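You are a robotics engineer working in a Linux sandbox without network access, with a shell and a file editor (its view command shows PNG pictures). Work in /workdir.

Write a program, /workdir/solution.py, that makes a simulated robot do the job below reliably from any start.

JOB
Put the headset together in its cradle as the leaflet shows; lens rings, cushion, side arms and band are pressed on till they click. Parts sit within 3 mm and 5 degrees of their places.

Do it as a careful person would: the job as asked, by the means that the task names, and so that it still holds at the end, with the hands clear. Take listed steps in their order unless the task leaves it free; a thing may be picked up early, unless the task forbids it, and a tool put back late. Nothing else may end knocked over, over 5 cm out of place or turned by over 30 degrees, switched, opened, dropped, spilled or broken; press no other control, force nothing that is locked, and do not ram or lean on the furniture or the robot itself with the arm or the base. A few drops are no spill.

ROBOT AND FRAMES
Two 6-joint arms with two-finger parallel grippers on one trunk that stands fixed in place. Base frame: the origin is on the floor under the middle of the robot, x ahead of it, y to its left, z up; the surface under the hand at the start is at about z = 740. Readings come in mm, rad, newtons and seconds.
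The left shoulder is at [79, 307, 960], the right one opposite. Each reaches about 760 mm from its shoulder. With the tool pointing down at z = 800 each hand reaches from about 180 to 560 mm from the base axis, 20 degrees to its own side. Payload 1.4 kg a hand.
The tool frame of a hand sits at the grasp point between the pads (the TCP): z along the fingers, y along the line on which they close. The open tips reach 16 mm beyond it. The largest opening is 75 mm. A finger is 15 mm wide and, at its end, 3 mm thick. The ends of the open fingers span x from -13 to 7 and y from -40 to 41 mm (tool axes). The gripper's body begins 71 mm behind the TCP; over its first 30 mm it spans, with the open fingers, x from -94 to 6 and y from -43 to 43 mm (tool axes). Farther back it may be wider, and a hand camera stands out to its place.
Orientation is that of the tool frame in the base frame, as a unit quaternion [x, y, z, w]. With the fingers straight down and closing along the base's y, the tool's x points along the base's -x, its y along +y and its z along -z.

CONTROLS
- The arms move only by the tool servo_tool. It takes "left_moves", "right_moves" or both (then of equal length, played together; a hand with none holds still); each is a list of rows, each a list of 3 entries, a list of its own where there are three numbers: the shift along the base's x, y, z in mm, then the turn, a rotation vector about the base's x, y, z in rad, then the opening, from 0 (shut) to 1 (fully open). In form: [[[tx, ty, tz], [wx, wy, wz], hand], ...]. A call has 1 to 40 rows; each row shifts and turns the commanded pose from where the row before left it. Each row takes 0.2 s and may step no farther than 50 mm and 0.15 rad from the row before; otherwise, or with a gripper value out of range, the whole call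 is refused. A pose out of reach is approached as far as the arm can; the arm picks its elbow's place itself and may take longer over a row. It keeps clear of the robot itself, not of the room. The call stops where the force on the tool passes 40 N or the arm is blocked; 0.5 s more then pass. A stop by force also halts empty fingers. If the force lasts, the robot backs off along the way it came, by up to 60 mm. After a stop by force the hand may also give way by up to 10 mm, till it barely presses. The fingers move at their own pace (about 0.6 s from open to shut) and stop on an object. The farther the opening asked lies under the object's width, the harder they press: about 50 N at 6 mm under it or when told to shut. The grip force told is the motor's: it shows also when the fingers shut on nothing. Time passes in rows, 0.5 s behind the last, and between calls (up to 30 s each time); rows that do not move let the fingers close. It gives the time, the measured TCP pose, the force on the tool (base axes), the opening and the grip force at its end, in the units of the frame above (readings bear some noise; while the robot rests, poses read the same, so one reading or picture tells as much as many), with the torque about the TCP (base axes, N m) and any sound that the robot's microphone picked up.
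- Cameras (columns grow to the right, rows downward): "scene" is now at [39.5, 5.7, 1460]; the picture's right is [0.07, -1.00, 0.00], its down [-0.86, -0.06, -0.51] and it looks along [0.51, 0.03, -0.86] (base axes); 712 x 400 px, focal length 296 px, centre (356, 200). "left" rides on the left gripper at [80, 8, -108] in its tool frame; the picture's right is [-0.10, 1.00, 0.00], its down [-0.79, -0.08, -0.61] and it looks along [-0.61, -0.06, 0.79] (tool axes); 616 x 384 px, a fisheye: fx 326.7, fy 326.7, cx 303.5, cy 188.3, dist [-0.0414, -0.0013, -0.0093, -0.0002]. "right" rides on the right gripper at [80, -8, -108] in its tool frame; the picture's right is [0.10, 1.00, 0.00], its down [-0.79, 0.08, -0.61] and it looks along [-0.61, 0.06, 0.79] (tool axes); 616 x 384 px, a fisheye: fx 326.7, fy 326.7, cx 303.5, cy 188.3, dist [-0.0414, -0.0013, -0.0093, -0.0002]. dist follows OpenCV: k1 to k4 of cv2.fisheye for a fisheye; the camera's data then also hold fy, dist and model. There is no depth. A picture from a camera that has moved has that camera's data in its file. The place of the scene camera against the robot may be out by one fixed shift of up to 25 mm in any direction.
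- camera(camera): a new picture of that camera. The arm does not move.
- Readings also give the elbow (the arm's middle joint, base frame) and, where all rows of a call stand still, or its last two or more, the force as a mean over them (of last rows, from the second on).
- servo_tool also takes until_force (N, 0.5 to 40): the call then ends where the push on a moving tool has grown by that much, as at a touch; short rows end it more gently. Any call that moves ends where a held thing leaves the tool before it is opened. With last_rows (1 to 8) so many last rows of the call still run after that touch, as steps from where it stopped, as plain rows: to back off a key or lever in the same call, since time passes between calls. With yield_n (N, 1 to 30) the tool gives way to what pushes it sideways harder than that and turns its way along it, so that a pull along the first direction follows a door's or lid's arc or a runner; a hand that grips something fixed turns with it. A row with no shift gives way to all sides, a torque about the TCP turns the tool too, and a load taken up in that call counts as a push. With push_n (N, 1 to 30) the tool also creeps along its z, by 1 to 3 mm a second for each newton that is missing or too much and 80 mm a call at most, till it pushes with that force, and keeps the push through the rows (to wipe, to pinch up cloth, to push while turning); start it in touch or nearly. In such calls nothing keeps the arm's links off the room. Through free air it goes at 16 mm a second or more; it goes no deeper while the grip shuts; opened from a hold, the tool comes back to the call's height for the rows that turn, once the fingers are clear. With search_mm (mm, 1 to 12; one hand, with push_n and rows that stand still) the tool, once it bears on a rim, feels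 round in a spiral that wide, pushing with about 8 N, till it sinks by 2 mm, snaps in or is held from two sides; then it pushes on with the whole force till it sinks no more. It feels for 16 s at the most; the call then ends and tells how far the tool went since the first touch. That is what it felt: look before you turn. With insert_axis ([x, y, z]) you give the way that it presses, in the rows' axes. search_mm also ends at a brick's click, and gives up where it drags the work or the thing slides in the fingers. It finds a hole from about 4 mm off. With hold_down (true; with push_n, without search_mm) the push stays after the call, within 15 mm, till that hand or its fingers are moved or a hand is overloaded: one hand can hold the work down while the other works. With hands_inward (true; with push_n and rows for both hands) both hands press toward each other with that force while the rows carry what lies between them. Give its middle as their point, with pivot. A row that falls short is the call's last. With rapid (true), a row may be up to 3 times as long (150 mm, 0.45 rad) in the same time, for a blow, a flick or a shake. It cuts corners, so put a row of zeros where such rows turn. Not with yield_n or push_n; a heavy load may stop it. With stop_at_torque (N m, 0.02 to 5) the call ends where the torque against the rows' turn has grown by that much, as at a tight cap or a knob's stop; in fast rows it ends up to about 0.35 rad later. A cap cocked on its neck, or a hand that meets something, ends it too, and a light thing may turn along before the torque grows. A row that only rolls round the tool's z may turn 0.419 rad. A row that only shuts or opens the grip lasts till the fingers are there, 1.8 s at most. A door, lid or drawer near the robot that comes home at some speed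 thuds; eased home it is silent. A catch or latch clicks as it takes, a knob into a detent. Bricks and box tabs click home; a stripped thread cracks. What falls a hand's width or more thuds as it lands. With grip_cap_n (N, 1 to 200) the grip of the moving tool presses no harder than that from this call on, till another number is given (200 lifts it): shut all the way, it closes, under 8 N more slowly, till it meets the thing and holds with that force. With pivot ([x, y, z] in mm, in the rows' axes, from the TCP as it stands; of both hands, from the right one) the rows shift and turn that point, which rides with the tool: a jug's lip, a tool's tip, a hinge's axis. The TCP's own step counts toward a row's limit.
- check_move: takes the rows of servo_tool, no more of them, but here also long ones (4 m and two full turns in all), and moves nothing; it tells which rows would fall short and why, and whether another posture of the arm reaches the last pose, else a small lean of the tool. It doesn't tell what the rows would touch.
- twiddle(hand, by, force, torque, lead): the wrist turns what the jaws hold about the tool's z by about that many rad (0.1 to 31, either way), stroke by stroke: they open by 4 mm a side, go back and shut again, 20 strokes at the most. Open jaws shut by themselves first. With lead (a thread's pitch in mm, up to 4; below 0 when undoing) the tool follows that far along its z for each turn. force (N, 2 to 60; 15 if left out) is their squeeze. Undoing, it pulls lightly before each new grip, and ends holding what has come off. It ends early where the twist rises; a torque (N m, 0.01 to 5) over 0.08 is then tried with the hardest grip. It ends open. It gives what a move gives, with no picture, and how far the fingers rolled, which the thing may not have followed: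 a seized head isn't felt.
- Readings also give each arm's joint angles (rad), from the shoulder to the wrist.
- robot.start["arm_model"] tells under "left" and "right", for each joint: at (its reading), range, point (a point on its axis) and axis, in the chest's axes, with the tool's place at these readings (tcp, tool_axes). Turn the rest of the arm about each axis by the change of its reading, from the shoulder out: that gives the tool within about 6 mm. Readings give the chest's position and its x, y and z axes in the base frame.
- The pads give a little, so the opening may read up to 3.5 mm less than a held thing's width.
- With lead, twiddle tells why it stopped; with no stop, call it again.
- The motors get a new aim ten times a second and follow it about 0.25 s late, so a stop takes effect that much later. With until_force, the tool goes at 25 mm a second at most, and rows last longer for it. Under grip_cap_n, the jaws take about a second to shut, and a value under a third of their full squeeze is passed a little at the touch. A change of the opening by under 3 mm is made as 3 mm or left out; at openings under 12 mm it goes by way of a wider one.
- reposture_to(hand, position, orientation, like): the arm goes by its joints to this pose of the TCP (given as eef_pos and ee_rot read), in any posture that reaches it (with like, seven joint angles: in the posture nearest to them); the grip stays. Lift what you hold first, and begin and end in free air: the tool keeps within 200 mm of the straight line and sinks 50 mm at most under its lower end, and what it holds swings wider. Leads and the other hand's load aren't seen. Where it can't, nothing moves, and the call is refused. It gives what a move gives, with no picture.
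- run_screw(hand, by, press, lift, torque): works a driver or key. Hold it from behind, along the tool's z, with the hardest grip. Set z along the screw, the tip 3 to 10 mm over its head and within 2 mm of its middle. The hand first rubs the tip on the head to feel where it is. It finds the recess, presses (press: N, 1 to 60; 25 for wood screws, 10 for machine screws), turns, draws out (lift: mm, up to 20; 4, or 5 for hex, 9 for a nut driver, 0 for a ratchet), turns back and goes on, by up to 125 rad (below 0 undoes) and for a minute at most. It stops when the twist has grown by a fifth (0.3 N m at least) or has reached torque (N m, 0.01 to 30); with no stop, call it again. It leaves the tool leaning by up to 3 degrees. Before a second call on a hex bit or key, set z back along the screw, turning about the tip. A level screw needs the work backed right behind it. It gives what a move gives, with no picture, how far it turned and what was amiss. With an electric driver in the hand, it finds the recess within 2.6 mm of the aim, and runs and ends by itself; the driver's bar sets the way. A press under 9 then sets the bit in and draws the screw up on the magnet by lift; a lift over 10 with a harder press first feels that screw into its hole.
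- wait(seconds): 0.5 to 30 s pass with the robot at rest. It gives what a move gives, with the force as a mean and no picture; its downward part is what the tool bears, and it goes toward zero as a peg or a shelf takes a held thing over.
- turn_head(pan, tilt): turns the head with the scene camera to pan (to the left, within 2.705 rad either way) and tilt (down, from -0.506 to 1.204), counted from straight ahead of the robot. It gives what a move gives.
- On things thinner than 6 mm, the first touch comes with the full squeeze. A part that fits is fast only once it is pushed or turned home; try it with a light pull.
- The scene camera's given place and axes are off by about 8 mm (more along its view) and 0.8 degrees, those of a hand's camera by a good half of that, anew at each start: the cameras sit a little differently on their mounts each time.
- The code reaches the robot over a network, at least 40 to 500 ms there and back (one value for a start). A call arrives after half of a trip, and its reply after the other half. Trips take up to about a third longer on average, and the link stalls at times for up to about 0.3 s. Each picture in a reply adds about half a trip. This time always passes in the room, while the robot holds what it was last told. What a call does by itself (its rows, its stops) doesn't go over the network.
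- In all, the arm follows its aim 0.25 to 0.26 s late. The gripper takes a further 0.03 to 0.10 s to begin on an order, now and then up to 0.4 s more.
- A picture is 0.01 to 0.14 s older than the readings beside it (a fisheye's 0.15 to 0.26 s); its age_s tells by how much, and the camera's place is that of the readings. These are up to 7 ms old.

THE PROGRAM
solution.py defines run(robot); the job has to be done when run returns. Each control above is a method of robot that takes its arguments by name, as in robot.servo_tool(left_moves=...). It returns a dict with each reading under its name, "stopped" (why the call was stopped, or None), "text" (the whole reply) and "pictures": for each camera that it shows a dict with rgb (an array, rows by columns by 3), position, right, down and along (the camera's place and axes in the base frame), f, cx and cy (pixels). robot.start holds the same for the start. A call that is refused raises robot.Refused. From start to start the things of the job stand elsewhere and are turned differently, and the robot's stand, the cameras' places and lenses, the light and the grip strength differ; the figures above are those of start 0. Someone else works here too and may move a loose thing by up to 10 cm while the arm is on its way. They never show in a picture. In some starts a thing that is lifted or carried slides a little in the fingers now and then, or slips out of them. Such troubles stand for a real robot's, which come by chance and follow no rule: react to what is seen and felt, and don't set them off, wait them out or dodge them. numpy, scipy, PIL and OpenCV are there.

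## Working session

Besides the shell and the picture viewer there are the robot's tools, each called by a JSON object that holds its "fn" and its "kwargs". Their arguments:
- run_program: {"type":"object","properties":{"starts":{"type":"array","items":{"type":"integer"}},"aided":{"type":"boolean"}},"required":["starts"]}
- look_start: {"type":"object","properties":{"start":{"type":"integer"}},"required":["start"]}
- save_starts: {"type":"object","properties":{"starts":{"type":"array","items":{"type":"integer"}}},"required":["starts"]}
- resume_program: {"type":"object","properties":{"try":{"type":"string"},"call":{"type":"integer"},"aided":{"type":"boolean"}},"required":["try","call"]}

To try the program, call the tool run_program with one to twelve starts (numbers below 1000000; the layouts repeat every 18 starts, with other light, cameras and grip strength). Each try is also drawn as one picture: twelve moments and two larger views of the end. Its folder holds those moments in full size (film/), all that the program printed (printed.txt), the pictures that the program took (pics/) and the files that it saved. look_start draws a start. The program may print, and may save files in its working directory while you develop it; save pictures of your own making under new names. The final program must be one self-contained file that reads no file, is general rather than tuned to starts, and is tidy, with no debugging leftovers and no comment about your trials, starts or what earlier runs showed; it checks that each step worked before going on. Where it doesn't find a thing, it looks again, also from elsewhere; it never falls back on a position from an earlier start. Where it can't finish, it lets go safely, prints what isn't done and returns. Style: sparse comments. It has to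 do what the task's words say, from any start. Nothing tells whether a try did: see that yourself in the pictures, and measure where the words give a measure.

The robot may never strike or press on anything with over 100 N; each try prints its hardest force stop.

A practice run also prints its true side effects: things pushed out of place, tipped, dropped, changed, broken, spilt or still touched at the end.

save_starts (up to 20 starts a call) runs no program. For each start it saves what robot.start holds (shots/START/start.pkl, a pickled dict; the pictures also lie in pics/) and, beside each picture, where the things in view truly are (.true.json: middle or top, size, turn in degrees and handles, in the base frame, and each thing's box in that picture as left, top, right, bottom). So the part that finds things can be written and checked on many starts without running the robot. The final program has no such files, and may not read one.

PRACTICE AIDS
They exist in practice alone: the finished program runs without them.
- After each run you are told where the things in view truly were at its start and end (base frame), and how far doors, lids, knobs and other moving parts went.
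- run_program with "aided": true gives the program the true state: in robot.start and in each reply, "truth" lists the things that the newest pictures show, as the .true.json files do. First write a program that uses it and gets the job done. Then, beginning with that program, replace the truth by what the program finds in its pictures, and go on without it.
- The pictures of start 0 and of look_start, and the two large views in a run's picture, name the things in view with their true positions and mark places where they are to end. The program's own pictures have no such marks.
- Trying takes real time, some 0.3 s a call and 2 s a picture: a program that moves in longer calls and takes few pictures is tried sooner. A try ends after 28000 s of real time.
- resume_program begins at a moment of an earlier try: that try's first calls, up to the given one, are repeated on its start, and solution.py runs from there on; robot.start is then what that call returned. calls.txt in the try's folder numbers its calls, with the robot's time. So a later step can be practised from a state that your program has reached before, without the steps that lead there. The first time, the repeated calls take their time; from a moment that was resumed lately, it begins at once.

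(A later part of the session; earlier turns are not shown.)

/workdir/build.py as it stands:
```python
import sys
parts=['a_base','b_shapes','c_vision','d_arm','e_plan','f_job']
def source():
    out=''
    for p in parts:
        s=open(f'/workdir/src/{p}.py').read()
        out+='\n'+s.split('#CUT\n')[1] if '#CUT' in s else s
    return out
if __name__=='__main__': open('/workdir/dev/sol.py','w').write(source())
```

{"fn": "run_program", "kwargs": {"starts": [124,125,126,127,128,129,130,131,132,133,134,135]}}

```text
start 124: the program ran to its end; ended at 577 s after 266 calls; force stops 0; side effects: none; picture: runs/045_start124/film.png
truly, at the start (base frame, mm): spacer frame middle [459.0, 261.0, 746.0], turned -20.0 degrees; lens ring middle [347.0, -26.0, 747.0], turned 130.0 degrees; side arm middle [400.0, -197.0, 807.0], turned -15.0 degrees; lens ring middle [539.0, -96.0, 747.0], turned -40.0 degrees; side arm middle [443.0, -208.0, 807.0], turned -15.0 degrees; face cushion middle [512.0, 427.0, 754.0], turned -27.0 degrees; battery band middle [511.0, -400.0, 798.0], turned -130.0 degrees; slotted block middle [422.0, -203.0, 752.0], turned -15.0 degrees; band rest middle [480.0, -305.0, 751.0], turned 0.0 degrees; headset visor middle [500.0, 70.0, 783.0], turned -90.0 degrees
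truly, at the end (base frame, mm): spacer frame middle [499.0, 69.0, 800.0], turned -90.0 degrees; lens ring middle [509.0, 101.0, 802.0], turned 133.0 degrees; side arm middle [499.0, 163.0, 832.0], turned -90.0 degrees; lens ring middle [509.0, 37.0, 802.0], turned -71.0 degrees; side arm middle [499.0, -25.0, 832.0], turned -90.0 degrees; face cushion middle [499.0, 69.0, 820.0], turned -90.0 degrees; battery band middle [499.0, 69.0, 919.0], turned -90.0 degrees
the lens ring is no longer where it was
The headset is together in its cradle.

start 125: the program ran to its end; ended at 722 s after 285 calls; force stops 0; side effects: none; picture: runs/045_start125/film.png
truly, at the start (base frame, mm): spacer frame middle [369.0, 193.0, 746.0], turned 83.0 degrees; lens ring middle [354.0, -97.0, 747.0], turned 66.0 degrees; side arm middle [471.0, -132.0, 807.0], turned 21.0 degrees; lens ring middle [603.0, -77.0, 747.0], turned 2.0 degrees; side arm middle [513.0, -116.0, 807.0], turned 21.0 degrees; face cushion middle [467.0, 413.0, 754.0], turned 14.0 degrees; battery band middle [394.0, -383.0, 794.0], turned -171.0 degrees; slotted block middle [492.0, -124.0, 752.0], turned 21.0 degrees; headset visor middle [500.0, 70.0, 783.0], turned -90.0 degrees; band rest middle [396.0, -325.0, 751.0], turned 26.0 degrees
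truly, at the end (base frame, mm): spacer frame middle [500.0, 69.0, 800.0], turned -90.0 degrees; lens ring middle [509.0, 101.0, 802.0], turned 64.0 degrees; side arm middle [499.0, 163.0, 832.0], turned 90.0 degrees; lens ring middle [510.0, 37.0, 802.0], turned 11.0 degrees; side arm middle [500.0, -25.0, 832.0], turned 92.0 degrees; face cushion middle [499.0, 69.0, 820.0], turned -90.0 degrees; battery band middle [499.0, 69.0, 919.0], turned -89.0 degrees
the lens ring is no longer where it was
the cushion did not click
The headset is together in its cradle.

start 126: the program ran to its end; ended at 599 s after 247 calls; force stops 0; side effects: none; picture: runs/045_start126/film.png
truly, at the start (base frame, mm): spacer frame middle [436.0, 202.0, 746.0], turned 10.0 degrees; lens ring middle [386.0, -210.0, 747.0], turned 65.0 degrees; side arm middle [475.0, -214.0, 807.0], turned 24.0 degrees; lens ring middle [607.0, -246.0, 747.0], turned 18.0 degrees; side arm middle [516.0, -196.0, 807.0], turned 24.0 degrees; face cushion middle [434.0, 383.0, 754.0], turned 141.0 degrees; battery band middle [618.0, -498.0, 794.0], turned 72.0 degrees; headset visor middle [500.0, -30.0, 783.0], turned -90.0 degrees; slotted block middle [496.0, -205.0, 752.0], turned 24.0 degrees
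truly, at the end (base frame, mm): spacer frame middle [499.0, -29.0, 800.0], turned -90.0 degrees; lens ring middle [509.0, -61.0, 802.0], turned 36.0 degrees; side arm middle [499.0, 65.0, 832.0], turned 90.0 degrees; lens ring middle [509.0, 3.0, 802.0], turned 47.0 degrees; side arm middle [499.0, -123.0, 832.0], turned 90.0 degrees; face cushion middle [499.0, -29.0, 820.0], turned -90.0 degrees; battery band middle [499.0, -29.0, 919.0], turned 90.0 degrees
The headset is together in its cradle.

start 127: the program ran to its end; ended at 593 s after 269 calls; force stops 0; side effects: none; picture: runs/045_start127/film.png
truly, at the start (base frame, mm): spacer frame middle [351.0, -53.0, 746.0], turned -92.0 degrees; lens ring middle [621.0, -136.0, 747.0], turned -32.0 degrees; side arm middle [460.0, -229.0, 807.0], turned 12.0 degrees; lens ring middle [355.0, -297.0, 747.0], turned -76.0 degrees; side arm middle [504.0, -220.0, 807.0], turned 12.0 degrees; face cushion middle [455.0, 264.0, 754.0], turned -122.0 degrees; battery band middle [437.0, -428.0, 798.0], turned 29.0 degrees; slotted block middle [482.0, -224.0, 752.0], turned 12.0 degrees; headset visor middle [500.0, -30.0, 783.0], turned -90.0 degrees; band rest middle [522.0, -415.0, 751.0], turned 8.0 degrees
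truly, at the end (base frame, mm): spacer frame middle [499.0, -31.0, 800.0], turned -90.0 degrees; lens ring middle [509.0, 1.0, 802.0], turned 4.0 degrees; side arm middle [499.0, 63.0, 832.0], turned 90.0 degrees; lens ring middle [509.0, -63.0, 802.0], turned 29.0 degrees; side arm middle [499.0, -125.0, 832.0], turned 91.0 degrees; face cushion middle [499.0, -31.0, 820.0], turned -90.0 degrees; battery band middle [499.0, -31.0, 919.0], turned 90.0 degrees
the cushion did not click
The headset is together in its cradle.

start 128: the program ran to its end; ended at 585 s after 288 calls; force stops 0; side effects: none; picture: runs/045_start128/film.png
truly, at the start (base frame, mm): spacer frame middle [568.0, 189.0, 746.0], turned -175.0 degrees; lens ring middle [360.0, 39.0, 747.0], turned 110.0 degrees; side arm middle [358.0, -235.0, 807.0], turned 23.0 degrees; lens ring middle [561.0, -260.0, 747.0], turned -85.0 degrees; side arm middle [400.0, -217.0, 807.0], turned 23.0 degrees; face cushion middle [572.0, 365.0, 754.0], turned -1.0 degrees; battery band middle [511.0, -438.0, 794.0], turned 88.0 degrees; slotted block middle [379.0, -226.0, 752.0], turned 23.0 degrees; band rest middle [540.0, -377.0, 751.0], turned 20.0 degrees; headset visor middle [500.0, 20.0, 783.0], turned -90.0 degrees
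truly, at the end (base frame, mm): spacer frame middle [499.0, 19.0, 800.0], turned -90.0 degrees; lens ring middle [509.0, 51.0, 802.0], turned 124.0 degrees; side arm middle [499.0, -75.0, 832.0], turned 90.0 degrees; lens ring middle [509.0, -13.0, 802.0], turned -45.0 degrees; side arm middle [499.0, 113.0, 832.0], turned 89.0 degrees; face cushion middle [499.0, 19.0, 820.0], turned -90.0 degrees; battery band middle [499.0, 19.0, 919.0], turned -90.0 degrees
the cushion did not click
The headset is together in its cradle.

start 129: the program ran to its end; ended at 625 s after 291 calls; force stops 0; side effects: none; picture: runs/045_start129/film.png
truly, at the start (base frame, mm): spacer frame middle [377.0, 256.0, 746.0], turned 10.0 degrees; lens ring middle [360.0, 43.0, 747.0], turned -122.0 degrees; side arm middle [482.0, -81.0, 807.0], turned 1.0 degrees; lens ring middle [353.0, -172.0, 747.0], turned 175.0 degrees; side arm middle [527.0, -80.0, 807.0], turned 1.0 degrees; face cushion middle [398.0, 457.0, 754.0], turned 59.0 degrees; battery band middle [596.0, -338.0, 794.0], turned 83.0 degrees; headset visor middle [500.0, 70.0, 783.0], turned -90.0 degrees; slotted block middle [505.0, -81.0, 752.0], turned 1.0 degrees; band rest middle [512.0, -286.0, 751.0], turned -1.0 degrees
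truly, at the end (base frame, mm): spacer frame middle [499.0, 69.0, 800.0], turned -90.0 degrees; lens ring middle [509.0, 101.0, 802.0], turned -126.0 degrees; side arm middle [499.0, 163.0, 832.0], turned -90.0 degrees; lens ring middle [509.0, 37.0, 802.0], turned -172.0 degrees; side arm middle [499.0, -25.0, 832.0], turned 90.0 degrees; face cushion middle [499.0, 69.0, 820.0], turned -90.0 degrees; battery band middle [499.0, 69.0, 919.0], turned 90.0 degrees
the cushion did not click
The headset is together in its cradle.

start 130: the program ran to its end; ended at 619 s after 277 calls; force stops 0; side effects: none; picture: runs/045_start130/film.png
truly, at the start (base frame, mm): spacer frame middle [383.0, 305.0, 746.0], turned -161.0 degrees; lens ring middle [384.0, 25.0, 747.0], turned 126.0 degrees; side arm middle [470.0, -130.0, 807.0], turned -40.0 degrees; lens ring middle [643.0, -197.0, 747.0], turned 0.0 degrees; side arm middle [505.0, -158.0, 807.0], turned -40.0 degrees; face cushion middle [517.0, 444.0, 754.0], turned 1.0 degrees; battery band middle [602.0, -368.0, 798.0], turned 173.0 degrees; band rest middle [570.0, -348.0, 751.0], turned 17.0 degrees
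truly, at the end (base frame, mm): spacer frame middle [500.0, 69.0, 800.0], turned -91.0 degrees; lens ring middle [510.0, 101.0, 802.0], turned 96.0 degrees; side arm middle [501.0, 163.0, 832.0], turned -93.0 degrees; lens ring middle [509.0, 37.0, 802.0], turned 43.0 degrees; side arm middle [498.0, -25.0, 832.0], turned -91.0 degrees; face cushion middle [500.0, 69.0, 820.0], turned -91.0 degrees; battery band middle [500.0, 69.0, 919.0], turned -91.0 degrees
the cushion did not click
the side arm is no longer where it was
The headset is together in its cradle.

start 131: the program ran to its end; ended at 543 s after 244 calls; force stops 0; side effects: none; picture: runs/045_start131/film.png
truly, at the start (base frame, mm): spacer frame middle [357.0, 230.0, 746.0], turned -83.0 degrees; lens ring middle [403.0, -11.0, 747.0], turned 5.0 degrees; side arm middle [462.0, -159.0, 807.0], turned -1.0 degrees; lens ring middle [518.0, -25.0, 747.0], turned 179.0 degrees; side arm middle [507.0, -159.0, 807.0], turned -1.0 degrees; face cushion middle [396.0, 526.0, 754.0], turned 90.0 degrees; battery band middle [433.0, -320.0, 798.0], turned -148.0 degrees; band rest middle [461.0, -265.0, 751.0], turned 10.0 degrees; slotted block middle [485.0, -159.0, 752.0], turned -1.0 degrees; headset visor middle [500.0, 120.0, 783.0], turned -90.0 degrees
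truly, at the end (base frame, mm): spacer frame middle [499.0, 119.0, 800.0], turned -90.0 degrees; lens ring middle [509.0, 151.0, 802.0], turned -55.0 degrees; side arm middle [499.0, 213.0, 832.0], turned 89.0 degrees; lens ring middle [509.0, 87.0, 802.0], turned 179.0 degrees; side arm middle [499.0, 25.0, 832.0], turned 90.0 degrees; face cushion middle [499.0, 119.0, 820.0], turned -90.0 degrees; battery band middle [499.0, 119.0, 919.0], turned -90.0 degrees
The headset is together in its cradle.

start 132: the program ran to its end; ended at 595 s after 233 calls; force stops 0; side effects: none; picture: runs/045_start132/film.png
truly, at the start (base frame, mm): spacer frame middle [474.0, 222.0, 746.0], turned -4.0 degrees; lens ring middle [303.0, -174.0, 747.0], turned 89.0 degrees; side arm middle [474.0, -168.0, 807.0], turned 31.0 degrees; lens ring middle [399.0, 57.0, 747.0], turned 131.0 degrees; side arm middle [513.0, -145.0, 807.0], turned 31.0 degrees; face cushion middle [398.0, 390.0, 754.0], turned -111.0 degrees; battery band middle [459.0, -422.0, 798.0], turned -29.0 degrees; band rest middle [392.0, -365.0, 751.0], turned 2.0 degrees; headset visor middle [500.0, 20.0, 783.0], turned -90.0 degrees; slotted block middle [494.0, -156.0, 752.0], turned 31.0 degrees
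truly, at the end (base frame, mm): spacer frame middle [500.0, 19.0, 800.0], turned -91.0 degrees; lens ring middle [509.0, -13.0, 802.0], turned 179.0 degrees; side arm middle [500.0, 113.0, 832.0], turned 89.0 degrees; lens ring middle [510.0, 51.0, 802.0], turned 70.0 degrees; side arm middle [499.0, -75.0, 832.0], turned 89.0 degrees; face cushion middle [499.0, 19.0, 820.0], turned -91.0 degrees; battery band middle [499.0, 19.0, 919.0], turned 89.0 degrees; band rest middle [392.0, -365.0, 751.0], turned 2.0 degrees
the spacer is no longer where it was
The headset is together in its cradle.

start 133: the program ran to its end; ended at 624 s after 263 calls; force stops 0; side effects: none; picture: runs/045_start133/film.png
truly, at the start (base frame, mm): spacer frame middle [459.0, 309.0, 746.0], turned 1.0 degrees; lens ring middle [369.0, -2.0, 747.0], turned 7.0 degrees; side arm middle [576.0, -66.0, 807.0], turned 13.0 degrees; lens ring middle [502.0, -26.0, 747.0], turned -97.0 degrees; side arm middle [620.0, -56.0, 807.0], turned 13.0 degrees; face cushion middle [401.0, 487.0, 754.0], turned 8.0 degrees; battery band middle [382.0, -346.0, 798.0], turned -146.0 degrees; headset visor middle [500.0, 120.0, 783.0], turned -90.0 degrees; band rest middle [402.0, -290.0, 751.0], turned 8.0 degrees; slotted block middle [598.0, -61.0, 752.0], turned 13.0 degrees; leaflet middle [703.0, 239.0, 873.0], turned -95.0 degrees
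truly, at the end (base frame, mm): spacer frame middle [500.0, 119.0, 800.0], turned -91.0 degrees; lens ring middle [511.0, 151.0, 802.0], turned 19.0 degrees; side arm middle [501.0, 213.0, 832.0], turned -93.0 degrees; lens ring middle [510.0, 87.0, 802.0], turned -99.0 degrees; side arm middle [499.0, 25.0, 832.0], turned 88.0 degrees; face cushion middle [500.0, 119.0, 820.0], turned -91.0 degrees; battery band middle [500.0, 119.0, 919.0], turned -91.0 degrees
the spacer is no longer where it was
The headset is together in its cradle.

start 134: the program ran to its end; ended at 589 s after 270 calls; force stops 0; side effects: none; picture: runs/045_start134/film.png
truly, at the start (base frame, mm): spacer frame middle [610.0, 219.0, 746.0], turned -2.0 degrees; lens ring middle [360.0, 84.0, 747.0], turned 128.0 degrees; side arm middle [397.0, -192.0, 807.0], turned -16.0 degrees; lens ring middle [404.0, 5.0, 747.0], turned -84.0 degrees; side arm middle [441.0, -205.0, 807.0], turned -16.0 degrees; face cushion middle [598.0, 448.0, 754.0], turned -5.0 degrees; battery band middle [508.0, -394.0, 798.0], turned -7.0 degrees; slotted block middle [419.0, -198.0, 752.0], turned -16.0 degrees; band rest middle [564.0, -393.0, 751.0], turned -20.0 degrees; headset visor middle [550.0, 20.0, 783.0], turned -90.0 degrees
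truly, at the end (base frame, mm): spacer frame middle [550.0, 19.0, 800.0], turned -90.0 degrees; lens ring middle [560.0, 51.0, 802.0], turned 156.0 degrees; side arm middle [551.0, 113.0, 832.0], turned 90.0 degrees; lens ring middle [559.0, -13.0, 802.0], turned -73.0 degrees; side arm middle [549.0, -75.0, 832.0], turned -90.0 degrees; face cushion middle [550.0, 19.0, 820.0], turned -91.0 degrees; battery band middle [550.0, 19.0, 919.0], turned 89.0 degrees
the cushion did not click
The headset is together in its cradle.

start 135: the program ran to its end; ended at 606 s after 247 calls; force stops 0; side effects: none; picture: runs/045_start135/film.png
truly, at the start (base frame, mm): spacer frame middle [345.0, 161.0, 746.0], turned 166.0 degrees; lens ring middle [600.0, -138.0, 747.0], turned 68.0 degrees; side arm middle [562.0, -4.0, 807.0], turned 18.0 degrees; lens ring middle [481.0, -16.0, 747.0], turned -97.0 degrees; side arm middle [605.0, 9.0, 807.0], turned 18.0 degrees; face cushion middle [381.0, 583.0, 754.0], turned -76.0 degrees; battery band middle [442.0, -251.0, 798.0], turned -15.0 degrees; headset visor middle [500.0, 170.0, 783.0], turned -90.0 degrees; band rest middle [507.0, -249.0, 751.0], turned -5.0 degrees; slotted block middle [584.0, 2.0, 752.0], turned 18.0 degrees; leaflet middle [681.0, 294.0, 873.0], turned -88.0 degrees
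truly, at the end (base frame, mm): spacer frame middle [499.0, 169.0, 800.0], turned -90.0 degrees; lens ring middle [509.0, 137.0, 802.0], turned 114.0 degrees; side arm middle [499.0, 263.0, 832.0], turned 90.0 degrees; lens ring middle [509.0, 201.0, 802.0], turned -141.0 degrees; side arm middle [499.0, 75.0, 832.0], turned 89.0 degrees; face cushion middle [499.0, 169.0, 820.0], turned -90.0 degrees; battery band middle [499.0, 169.0, 919.0], turned 90.0 degrees
The headset is together in its cradle.
```

```bash
cd /workdir; python3 dev/sm.py 045
```

```text
124: |24 leL12 s |54 leR15 <57 the lens ring is no longer where it was > moved75 |59 leL15 s |90 spL1 |122 cuL1 s |155 siR23 s |188 siL62 a s |232 baR27 s END266
125: |24 leR16 <27 the lens ring is no longer where it was > moved60 |29 leR17 s |61 leL12 s |88 spL16 |124 cuL0 <152 the cushion did not click > s |187 siL24 s |218 siR62 s |251 baR27 s END285
126: |24 leR14 s |50 leR12 s |75 spL3 |108 cuL16~ |124 cuL3 s |150 siR24 s |180 siR61 s |210 baR90k s END247
127: |24 leR14 s |53 leR12 s |77 spR26 |109 cuL3 <138 the cushion did not click > s |169 siR61 s |204 siR61 s |236 baR26 s END269
128: |24 leL12 s |51 leR13 s |82 spL26 |119 cuL1 <149 the cushion did not click > s |184 siR22 s |216 siL25 s |250 baR26 s END288
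129: |31 leL14 s |57 leL12 s |86 spL1 |115 cuL0 <145 the cushion did not click > s |178 siL62 a s |221 siR62 s |254 baR100 s END291
130: |24 leR15 s |52 leL12 s |80 spL25 |114 cuL1 <142 the cushion did not click > s |171 siL62 s moved46 |206 siR24 <209 the side arm is no longer where it was > moved45 |211 siR26 s |243 baR27 s END277
131: |24 leL13 s |54 leL11 s |81 spL1 |111 cuL0 s |141 siL24 s |173 siR63 s |205 baR27 s END244
132: |24 leL13 s |49 leR13 s |73 spL2 <76 the spacer is no longer where it was > moved53 |78 spL98 |111 cuL1 s |140 siR22 s |170 siL25 s |201 baR26 s END233
133: |24 leL11 s |52 leR16 s |79 spL1 <82 the spacer is no longer where it was > moved70 |84 spL98 |116 cuL0 a s |158 siR64 s |193 siL63 s !r |225 baR27 s END263
134: |24 leL14 s |50 leR15 s |75 spL102 |109 cuL5 <136 the cushion did not click > s |166 siL26 s |201 siR23 s |233 baR27 s END270
135: |24 leR17 s |53 leL14 s |80 spL24 |111 cuL0 s |140 siR64 s |175 siL23 s |209 baR28 s END247
```

```bash
cd /workdir && ls && ls src dev && head -30 solution.py && ls -d run* 2>/dev/null | tail -5
```

```text
build.py
dev
nt
nv
ov
pics
runs
shots
solution.py
src
src_023
src_034
src_038
start0
dev:
__pycache__
an1.py
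an2.py
an3.py
ba.py
ba0.py
ba2.py
blocked.py
calls.py
collab.py
colstat.py
crop.py
dropsheet.py
ed.py
exp1.py
exp2.py
exp3.py
exp4.py
exp5.py
fa.py
fake.py
final.py
fing.py
fing2.py
fing3.py
flex.pkl
flex.py
flexfit.py
fst.pkl
fst2.pkl
fuzz.py
job0.pkl
job1.pkl
job10.pkl
job11.pkl
job12.pkl
job13.pkl
job14.pkl
job15.pkl
job16.pkl
job17.pkl
job2.pkl
job3.pkl
job4.pkl
job5.pkl
job6.pkl
job7.pkl
job8.pkl
job9.pkl
jt.py
kerr.py
kin.py
lag.py
mdl.py
mkfinal.py
mkres.py
near.py
ov.py
plot.py
pp.py
raw.py
rect.py
rest2.py
restudy.py
runner.py
sag.pkl
sagdata.py
sagfit.py
sheet.py
sm.py
sol.py
st.pkl
st2.pkl
stalls.py
stiff.py
t1.py
t2.py
t3.py
t4.py
t5.py
t6.py
t7.py
tband.py
tcast.py
tlook.py
tones.pkl
tones.py
tplan.py
treach.py
tscan.py
tseek.py
tsurvey.py
tsv.py
tv.py
unused.py
vis.py
worlds.pkl
wrapper.py
wrapper_drop.py
x1.py
xlib.py

src:
__pycache__
a_base.py
b_shapes.py
c_vision.py
d_arm.py
e_plan.py
f_job.py
import sys; sys.path.insert(0,'/workdir/dev')
import runner
def run(robot): runner.main(robot)
runs
```

```bash
cd /workdir && python3 build.py && python3 dev/mkfinal.py && wc -l dev/final.py && awk 'length>120' dev/final.py | wc -l && python3 dev/unused.py | grep -v 'global _' | head; ls runs | tail -8; cp -r src src_045
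```

```text
2112 lines 0 long
2111 dev/final.py
0
045_start134
045_start135
fake0
fake1
fake13
fake3
fake4
r018
```

{"fn": "run_program", "kwargs": {"starts": [136,137,138,139,140,141,142,143,144,145,146,147]}}

```text
start 136: the program ran to its end; ended at 608 s after 283 calls; force stops 0; side effects: none; picture: runs/046_start136/film.png
truly, at the start (base frame, mm): spacer frame middle [380.0, 255.0, 746.0], turned -104.0 degrees; lens ring middle [405.0, -109.0, 747.0], turned 50.0 degrees; side arm middle [481.0, -164.0, 807.0], turned -1.0 degrees; lens ring middle [497.0, -52.0, 747.0], turned 125.0 degrees; side arm middle [526.0, -164.0, 807.0], turned -1.0 degrees; face cushion middle [563.0, 450.0, 754.0], turned 89.0 degrees; battery band middle [459.0, -285.0, 798.0], turned 39.0 degrees; slotted block middle [504.0, -164.0, 752.0], turned -1.0 degrees; band rest middle [541.0, -256.0, 751.0], turned 6.0 degrees; headset visor middle [550.0, 120.0, 783.0], turned -90.0 degrees
truly, at the end (base frame, mm): spacer frame middle [549.0, 119.0, 800.0], turned -90.0 degrees; lens ring middle [559.0, 151.0, 802.0], turned 51.0 degrees; side arm middle [549.0, 213.0, 832.0], turned 89.0 degrees; lens ring middle [559.0, 87.0, 802.0], turned 125.0 degrees; side arm middle [549.0, 25.0, 832.0], turned -89.0 degrees; face cushion middle [549.0, 119.0, 820.0], turned -90.0 degrees; battery band middle [549.0, 119.0, 919.0], turned 90.0 degrees
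the spacer is no longer where it was
The headset is together in its cradle.

start 137: the program ran to its end; ended at 598 s after 291 calls; force stops 0; side effects: none; picture: runs/046_start137/film.png
truly, at the start (base frame, mm): spacer frame middle [359.0, 318.0, 746.0], turned -119.0 degrees; lens ring middle [334.0, -116.0, 747.0], turned -20.0 degrees; side arm middle [476.0, -5.0, 807.0], turned -28.0 degrees; lens ring middle [360.0, 102.0, 747.0], turned 158.0 degrees; side arm middle [516.0, -27.0, 807.0], turned -28.0 degrees; face cushion middle [559.0, 422.0, 754.0], turned 12.0 degrees; battery band middle [505.0, -285.0, 798.0], turned 81.0 degrees; slotted block middle [496.0, -16.0, 752.0], turned -28.0 degrees; band rest middle [561.0, -235.0, 751.0], turned -29.0 degrees; headset visor middle [500.0, 170.0, 783.0], turned -90.0 degrees
truly, at the end (base frame, mm): spacer frame middle [500.0, 169.0, 800.0], turned -91.0 degrees; lens ring middle [511.0, 201.0, 802.0], turned -21.0 degrees; side arm middle [502.0, 263.0, 832.0], turned -92.0 degrees; lens ring middle [509.0, 137.0, 802.0], turned -4.0 degrees; side arm middle [498.0, 75.0, 832.0], turned -93.0 degrees; face cushion middle [500.0, 169.0, 820.0], turned -91.0 degrees; battery band middle [500.0, 169.0, 919.0], turned 88.0 degrees
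the cushion did not click
The headset is together in its cradle.

start 138: the program ran to its end; ended at 570 s after 244 calls; force stops 0; side effects: none; picture: runs/046_start138/film.png
truly, at the start (base frame, mm): spacer frame middle [444.0, 273.0, 746.0], turned -177.0 degrees; lens ring middle [309.0, -36.0, 747.0], turned -104.0 degrees; side arm middle [363.0, -221.0, 807.0], turned 11.0 degrees; lens ring middle [492.0, -90.0, 747.0], turned 127.0 degrees; side arm middle [407.0, -212.0, 807.0], turned 11.0 degrees; face cushion middle [362.0, 450.0, 754.0], turned 175.0 degrees; battery band middle [589.0, -352.0, 794.0], turned -126.0 degrees; slotted block middle [385.0, -217.0, 752.0], turned 11.0 degrees; band rest middle [480.0, -305.0, 751.0], turned 0.0 degrees; headset visor middle [500.0, 70.0, 783.0], turned -90.0 degrees
truly, at the end (base frame, mm): spacer frame middle [499.0, 69.0, 800.0], turned -90.0 degrees; lens ring middle [509.0, 101.0, 802.0], turned -88.0 degrees; side arm middle [499.0, 163.0, 832.0], turned 90.0 degrees; lens ring middle [509.0, 37.0, 802.0], turned 156.0 degrees; side arm middle [499.0, -25.0, 832.0], turned 91.0 degrees; face cushion middle [499.0, 69.0, 820.0], turned -90.0 degrees; battery band middle [499.0, 69.0, 919.0], turned -90.0 degrees
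The headset is together in its cradle.

start 139: the program ran to its end; ended at 640 s after 319 calls; force stops 0; side effects: none; picture: runs/046_start139/film.png
truly, at the start (base frame, mm): spacer frame middle [484.0, 305.0, 746.0], turned 161.0 degrees; lens ring middle [458.0, 143.0, 747.0], turned 152.0 degrees; side arm middle [468.0, -215.0, 807.0], turned -17.0 degrees; lens ring middle [397.0, -18.0, 747.0], turned 178.0 degrees; side arm middle [511.0, -228.0, 807.0], turned -17.0 degrees; face cushion middle [699.0, 381.0, 754.0], turned 141.0 degrees; battery band middle [549.0, -342.0, 798.0], turned 172.0 degrees; headset visor middle [600.0, 70.0, 783.0], turned -90.0 degrees; slotted block middle [490.0, -222.0, 752.0], turned -17.0 degrees
truly, at the end (base frame, mm): spacer frame middle [600.0, 70.0, 800.0], turned -89.0 degrees; lens ring middle [609.0, 102.0, 802.0], turned 148.0 degrees; side arm middle [599.0, 164.0, 832.0], turned 90.0 degrees; lens ring middle [610.0, 38.0, 802.0], turned -167.0 degrees; side arm middle [601.0, -24.0, 832.0], turned -89.0 degrees; face cushion middle [600.0, 70.0, 820.0], turned -89.0 degrees; battery band middle [600.0, 70.0, 919.0], turned 91.0 degrees
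the fingers missed the cushion
the cushion did not click
The headset is together in its cradle.

start 140: the program ran to its end; ended at 653 s after 290 calls; force stops 0; side effects: none; picture: runs/046_start140/film.png
truly, at the start (base frame, mm): spacer frame middle [546.0, 252.0, 746.0], turned -11.0 degrees; lens ring middle [470.0, 95.0, 747.0], turned -167.0 degrees; side arm middle [450.0, -196.0, 807.0], turned -12.0 degrees; lens ring middle [433.0, -47.0, 747.0], turned 174.0 degrees; side arm middle [494.0, -205.0, 807.0], turned -12.0 degrees; face cushion middle [467.0, 446.0, 754.0], turned -117.0 degrees; battery band middle [682.0, -401.0, 798.0], turned 108.0 degrees; slotted block middle [472.0, -200.0, 752.0], turned -12.0 degrees; band rest middle [633.0, -322.0, 751.0], turned 4.0 degrees
truly, at the end (base frame, mm): spacer frame middle [599.0, 69.0, 800.0], turned -89.0 degrees; lens ring middle [610.0, 37.0, 802.0], turned 179.0 degrees; side arm middle [598.0, 163.0, 832.0], turned 91.0 degrees; lens ring middle [609.0, 101.0, 802.0], turned 172.0 degrees; side arm middle [601.0, -25.0, 832.0], turned -88.0 degrees; face cushion middle [600.0, 69.0, 820.0], turned -89.0 degrees; battery band middle [600.0, 69.0, 919.0], turned 91.0 degrees
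the lens ring is no longer where it was
the cushion did not click
The headset is together in its cradle.

start 141: the program ran to its end; ended at 583 s after 256 calls; force stops 0; side effects: none; picture: runs/046_start141/film.png
truly, at the start (base frame, mm): spacer frame middle [370.0, 372.0, 746.0], turned -175.0 degrees; lens ring middle [333.0, 193.0, 747.0], turned 153.0 degrees; side arm middle [496.0, -71.0, 807.0], turned 12.0 degrees; lens ring middle [365.0, -26.0, 747.0], turned 84.0 degrees; side arm middle [540.0, -62.0, 807.0], turned 12.0 degrees; face cushion middle [396.0, 540.0, 754.0], turned -139.0 degrees; battery band middle [560.0, -268.0, 798.0], turned 149.0 degrees; headset visor middle [500.0, 170.0, 783.0], turned -90.0 degrees; slotted block middle [518.0, -66.0, 752.0], turned 12.0 degrees; band rest middle [529.0, -192.0, 751.0], turned 2.0 degrees; leaflet middle [714.0, 165.0, 873.0], turned -83.0 degrees
truly, at the end (base frame, mm): spacer frame middle [499.0, 168.0, 800.0], turned -90.0 degrees; lens ring middle [509.0, 137.0, 802.0], turned -177.0 degrees; side arm middle [499.0, 263.0, 832.0], turned 91.0 degrees; lens ring middle [509.0, 201.0, 802.0], turned 83.0 degrees; side arm middle [499.0, 75.0, 832.0], turned 90.0 degrees; face cushion middle [499.0, 169.0, 820.0], turned -90.0 degrees; battery band middle [499.0, 169.0, 919.0], turned -90.0 degrees
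the band slipped out of the fingers
The headset is together in its cradle.

start 142: the program ran to its end; ended at 664 s after 297 calls; force stops 0; side effects: none; picture: runs/046_start142/film.png
truly, at the start (base frame, mm): spacer frame middle [459.0, 261.0, 746.0], turned -20.0 degrees; lens ring middle [347.0, -26.0, 747.0], turned 130.0 degrees; side arm middle [400.0, -197.0, 807.0], turned -15.0 degrees; lens ring middle [539.0, -96.0, 747.0], turned -40.0 degrees; side arm middle [443.0, -208.0, 807.0], turned -15.0 degrees; face cushion middle [512.0, 427.0, 754.0], turned -27.0 degrees; battery band middle [511.0, -400.0, 798.0], turned -130.0 degrees; slotted block middle [422.0, -203.0, 752.0], turned -15.0 degrees; headset visor middle [500.0, 70.0, 783.0], turned -90.0 degrees; band rest middle [480.0, -305.0, 751.0], turned 0.0 degrees
truly, at the end (base frame, mm): spacer frame middle [500.0, 69.0, 800.0], turned -90.0 degrees; lens ring middle [509.0, 101.0, 802.0], turned 127.0 degrees; side arm middle [499.0, 163.0, 832.0], turned -90.0 degrees; lens ring middle [510.0, 37.0, 802.0], turned 4.0 degrees; side arm middle [500.0, -25.0, 832.0], turned -90.0 degrees; face cushion middle [500.0, 69.0, 820.0], turned -90.0 degrees; battery band middle [500.0, 69.0, 919.0], turned -90.0 degrees
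the cushion slipped out of the fingers
the cushion did not click
The headset is together in its cradle.

start 143: the program ran to its end; ended at 570 s after 261 calls; force stops 0; side effects: none; picture: runs/046_start143/film.png
truly, at the start (base frame, mm): spacer frame middle [369.0, 193.0, 746.0], turned 83.0 degrees; lens ring middle [354.0, -97.0, 747.0], turned 66.0 degrees; side arm middle [471.0, -132.0, 807.0], turned 21.0 degrees; lens ring middle [603.0, -77.0, 747.0], turned 2.0 degrees; side arm middle [513.0, -116.0, 807.0], turned 21.0 degrees; face cushion middle [467.0, 413.0, 754.0], turned 14.0 degrees; battery band middle [394.0, -383.0, 794.0], turned -171.0 degrees; band rest middle [396.0, -325.0, 751.0], turned 26.0 degrees; headset visor middle [500.0, 70.0, 783.0], turned -90.0 degrees; slotted block middle [492.0, -124.0, 752.0], turned 21.0 degrees
truly, at the end (base frame, mm): spacer frame middle [499.0, 69.0, 800.0], turned -90.0 degrees; lens ring middle [509.0, 101.0, 802.0], turned 56.0 degrees; side arm middle [499.0, 163.0, 832.0], turned 91.0 degrees; lens ring middle [509.0, 37.0, 802.0], turned -2.0 degrees; side arm middle [499.0, -25.0, 832.0], turned 90.0 degrees; face cushion middle [499.0, 69.0, 820.0], turned -90.0 degrees; battery band middle [499.0, 69.0, 919.0], turned -90.0 degrees
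the lens ring is no longer where it was
The headset is together in its cradle.

start 144: the program ran to its end; ended at 572 s after 253 calls; force stops 0; side effects: none; picture: runs/046_start144/film.png
truly, at the start (base frame, mm): spacer frame middle [436.0, 202.0, 746.0], turned 10.0 degrees; lens ring middle [386.0, -210.0, 747.0], turned 65.0 degrees; side arm middle [475.0, -214.0, 807.0], turned 24.0 degrees; lens ring middle [607.0, -246.0, 747.0], turned 18.0 degrees; side arm middle [516.0, -196.0, 807.0], turned 24.0 degrees; face cushion middle [434.0, 383.0, 754.0], turned 141.0 degrees; battery band middle [618.0, -498.0, 794.0], turned 72.0 degrees; slotted block middle [496.0, -205.0, 752.0], turned 24.0 degrees; headset visor middle [500.0, -30.0, 783.0], turned -90.0 degrees; band rest middle [608.0, -432.0, 751.0], turned -28.0 degrees
truly, at the end (base frame, mm): spacer frame middle [499.0, -29.0, 800.0], turned -90.0 degrees; lens ring middle [509.0, -61.0, 802.0], turned 25.0 degrees; side arm middle [499.0, 65.0, 832.0], turned 90.0 degrees; lens ring middle [509.0, 3.0, 802.0], turned 47.0 degrees; side arm middle [499.0, -123.0, 832.0], turned 91.0 degrees; face cushion middle [499.0, -29.0, 820.0], turned -90.0 degrees; battery band middle [499.0, -29.0, 919.0], turned 90.0 degrees
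The headset is together in its cradle.

start 145: the program ran to its end; ended at 534 s after 236 calls; force stops 0; side effects: none; picture: runs/046_start145/film.png
truly, at the start (base frame, mm): spacer frame middle [351.0, -53.0, 746.0], turned -92.0 degrees; lens ring middle [621.0, -136.0, 747.0], turned -32.0 degrees; side arm middle [460.0, -229.0, 807.0], turned 12.0 degrees; lens ring middle [355.0, -297.0, 747.0], turned -76.0 degrees; side arm middle [504.0, -220.0, 807.0], turned 12.0 degrees; face cushion middle [455.0, 264.0, 754.0], turned -122.0 degrees; battery band middle [437.0, -428.0, 798.0], turned 29.0 degrees; slotted block middle [482.0, -224.0, 752.0], turned 12.0 degrees; band rest middle [522.0, -415.0, 751.0], turned 8.0 degrees; headset visor middle [500.0, -30.0, 783.0], turned -90.0 degrees
truly, at the end (base frame, mm): spacer frame middle [499.0, -31.0, 800.0], turned -90.0 degrees; lens ring middle [509.0, 1.0, 802.0], turned -1.0 degrees; side arm middle [499.0, -125.0, 832.0], turned 90.0 degrees; lens ring middle [509.0, -63.0, 802.0], turned 33.0 degrees; side arm middle [499.0, 63.0, 832.0], turned 90.0 degrees; face cushion middle [499.0, -31.0, 820.0], turned -90.0 degrees; battery band middle [499.0, -31.0, 919.0], turned 90.0 degrees
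The headset is together in its cradle.

start 146: the program ran to its end; ended at 519 s after 248 calls; force stops 0; side effects: none; picture: runs/046_start146/film.png
truly, at the start (base frame, mm): spacer frame middle [568.0, 189.0, 746.0], turned -175.0 degrees; lens ring middle [360.0, 39.0, 747.0], turned 110.0 degrees; side arm middle [358.0, -235.0, 807.0], turned 23.0 degrees; lens ring middle [561.0, -260.0, 747.0], turned -85.0 degrees; side arm middle [400.0, -217.0, 807.0], turned 23.0 degrees; face cushion middle [572.0, 365.0, 754.0], turned -1.0 degrees; battery band middle [511.0, -438.0, 794.0], turned 88.0 degrees; slotted block middle [379.0, -226.0, 752.0], turned 23.0 degrees; band rest middle [540.0, -377.0, 751.0], turned 20.0 degrees; headset visor middle [500.0, 20.0, 783.0], turned -90.0 degrees
truly, at the end (base frame, mm): spacer frame middle [500.0, 20.0, 800.0], turned -90.0 degrees; lens ring middle [510.0, 52.0, 802.0], turned 124.0 degrees; side arm middle [499.0, -74.0, 832.0], turned 90.0 degrees; lens ring middle [509.0, -12.0, 802.0], turned -55.0 degrees; side arm middle [500.0, 114.0, 832.0], turned 89.0 degrees; face cushion middle [499.0, 20.0, 820.0], turned -91.0 degrees; battery band middle [499.0, 20.0, 919.0], turned -91.0 degrees
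The headset is together in its cradle.

start 147: the program ran to its end; ended at 653 s after 300 calls; force stops 0; side effects: none; picture: runs/046_start147/film.png
truly, at the start (base frame, mm): spacer frame middle [377.0, 256.0, 746.0], turned 10.0 degrees; lens ring middle [360.0, 43.0, 747.0], turned -122.0 degrees; side arm middle [482.0, -81.0, 807.0], turned 1.0 degrees; lens ring middle [353.0, -172.0, 747.0], turned 175.0 degrees; side arm middle [527.0, -80.0, 807.0], turned 1.0 degrees; face cushion middle [398.0, 457.0, 754.0], turned 59.0 degrees; battery band middle [596.0, -338.0, 794.0], turned 83.0 degrees; slotted block middle [505.0, -81.0, 752.0], turned 1.0 degrees; band rest middle [512.0, -286.0, 751.0], turned -1.0 degrees; headset visor middle [500.0, 70.0, 783.0], turned -90.0 degrees
truly, at the end (base frame, mm): spacer frame middle [499.0, 69.0, 800.0], turned -90.0 degrees; lens ring middle [509.0, 101.0, 802.0], turned -133.0 degrees; side arm middle [500.0, 163.0, 832.0], turned -92.0 degrees; lens ring middle [509.0, 37.0, 802.0], turned -170.0 degrees; side arm middle [499.0, -25.0, 832.0], turned 89.0 degrees; face cushion middle [499.0, 69.0, 820.0], turned -90.0 degrees; battery band middle [499.0, 69.0, 919.0], turned 90.0 degrees
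the cushion slipped out of the fingers
the fingers missed the cushion
The headset is together in its cradle.
```

```bash
cd /workdir && python3 dev/sm.py 046 2>&1 | cut -c1-220 | head -60; grep -n -i "slipped\|missed" runs/046_start14[127]/notes.txt runs/046_start139/notes.txt | cut -c1-200
```

```text
136: |24 leL14 s |56 leL13 s |86 spL2 <89 the spacer is no longer where it was > moved53 |91 spL26 |126 cuL21~ |146 cuL1 s |176 siR24 s |212 siL25 s |249 baR28 s END283
137: |24 leL7 s |51 leL12 s |77 spL0 |110 cuL1 <137 the cushion did not click > s |168 siL60 s |198 siR26 s |236 baR21~ |254 baR28 s END291
138: |24 leL12 s |50 leR15 s |75 spL26 |109 cuL25 s |137 siL26 s |170 siL25 s |209 baR27 s END244
139: |24 leL16 a s |62 leL15 s |89 spL142 |125 cuL72~ <137 the fingers missed the cushion > |139 cuL94~ |159 cuL5 <185 the cushion did not click > s !b |215 siL28 s |255 siR24 s |287 baR59 s END319
140: |24 leL16 <27 the lens ring is no longer where it was > moved84 |30 leR17 s |65 leL16 s |94 spL5 |127 cuL5 <155 the cushion did not click > s |188 siR25 s |222 siL27 s |252 baR55 s END290
141: |24 leL11 s |51 leL7 s |76 spL24 |106 cuL24 s |137 siL23 s |168 siR63 s |202 baR27 !d <210 the band slipped out of the fingers > F0.79 [ 589 -256 797] [-0. 0. 1.] False |225 baR27 s END256
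142: |24 leL12 s |52 leR14 s |79 spL1 |110 cuL1 !d <119 the cushion slipped out of the fingers > F0.86 [474 405 753] [ 0. -0. 1.] False |133 cuL24 <164 the cushion did not click > s |193 siR23 s |227 siL62 s |263 baR27 s
143: |24 leR16 <27 the lens ring is no longer where it was > moved57 |29 leR17 s |56 leL12 s |84 spL16 |122 cuL0 s |153 siL23 s |183 siR62 a s |225 baR27 s END261
144: |24 leR14 s |51 leR12 s |79 spL3 |111 cuL16~ |127 cuL3 s |155 siR24 s |188 siR61 s |218 baR90k s END253
145: |24 leR15 s |51 leR12 s |76 spR25 |105 cuL3 slid14mm/10d@116 s |135 siR61 s |170 siR22 s |198 baR26 s END236
146: |24 leL12 s |51 leR13 s |78 spL26 |112 cuL1 s |145 siR22 s |177 siL25 s |211 baR26 s END248
147: |24 leL14 s |52 leL12 s |77 spL1 |110 cuL0 !d <118 the cushion slipped out of the fingers > F0.89 [382 459 755] [-0. -0. 1.] False |132 cuL16 <141 the fingers missed the cushion > F0.82 [385 466 754] [-0. -0. 1.] Fa
runs/046_start141/notes.txt:357:[210] TROUBLE the band slipped out of the fingers 
runs/046_start142/notes.txt:221:[119] TROUBLE the cushion slipped out of the fingers 
runs/046_start147/notes.txt:219:[118] TROUBLE the cushion slipped out of the fingers 
runs/046_start147/notes.txt:240:[141] TROUBLE the fingers missed the cushion 
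runs/046_start139/notes.txt:242:[137] TROUBLE the fingers missed the cushion 
```

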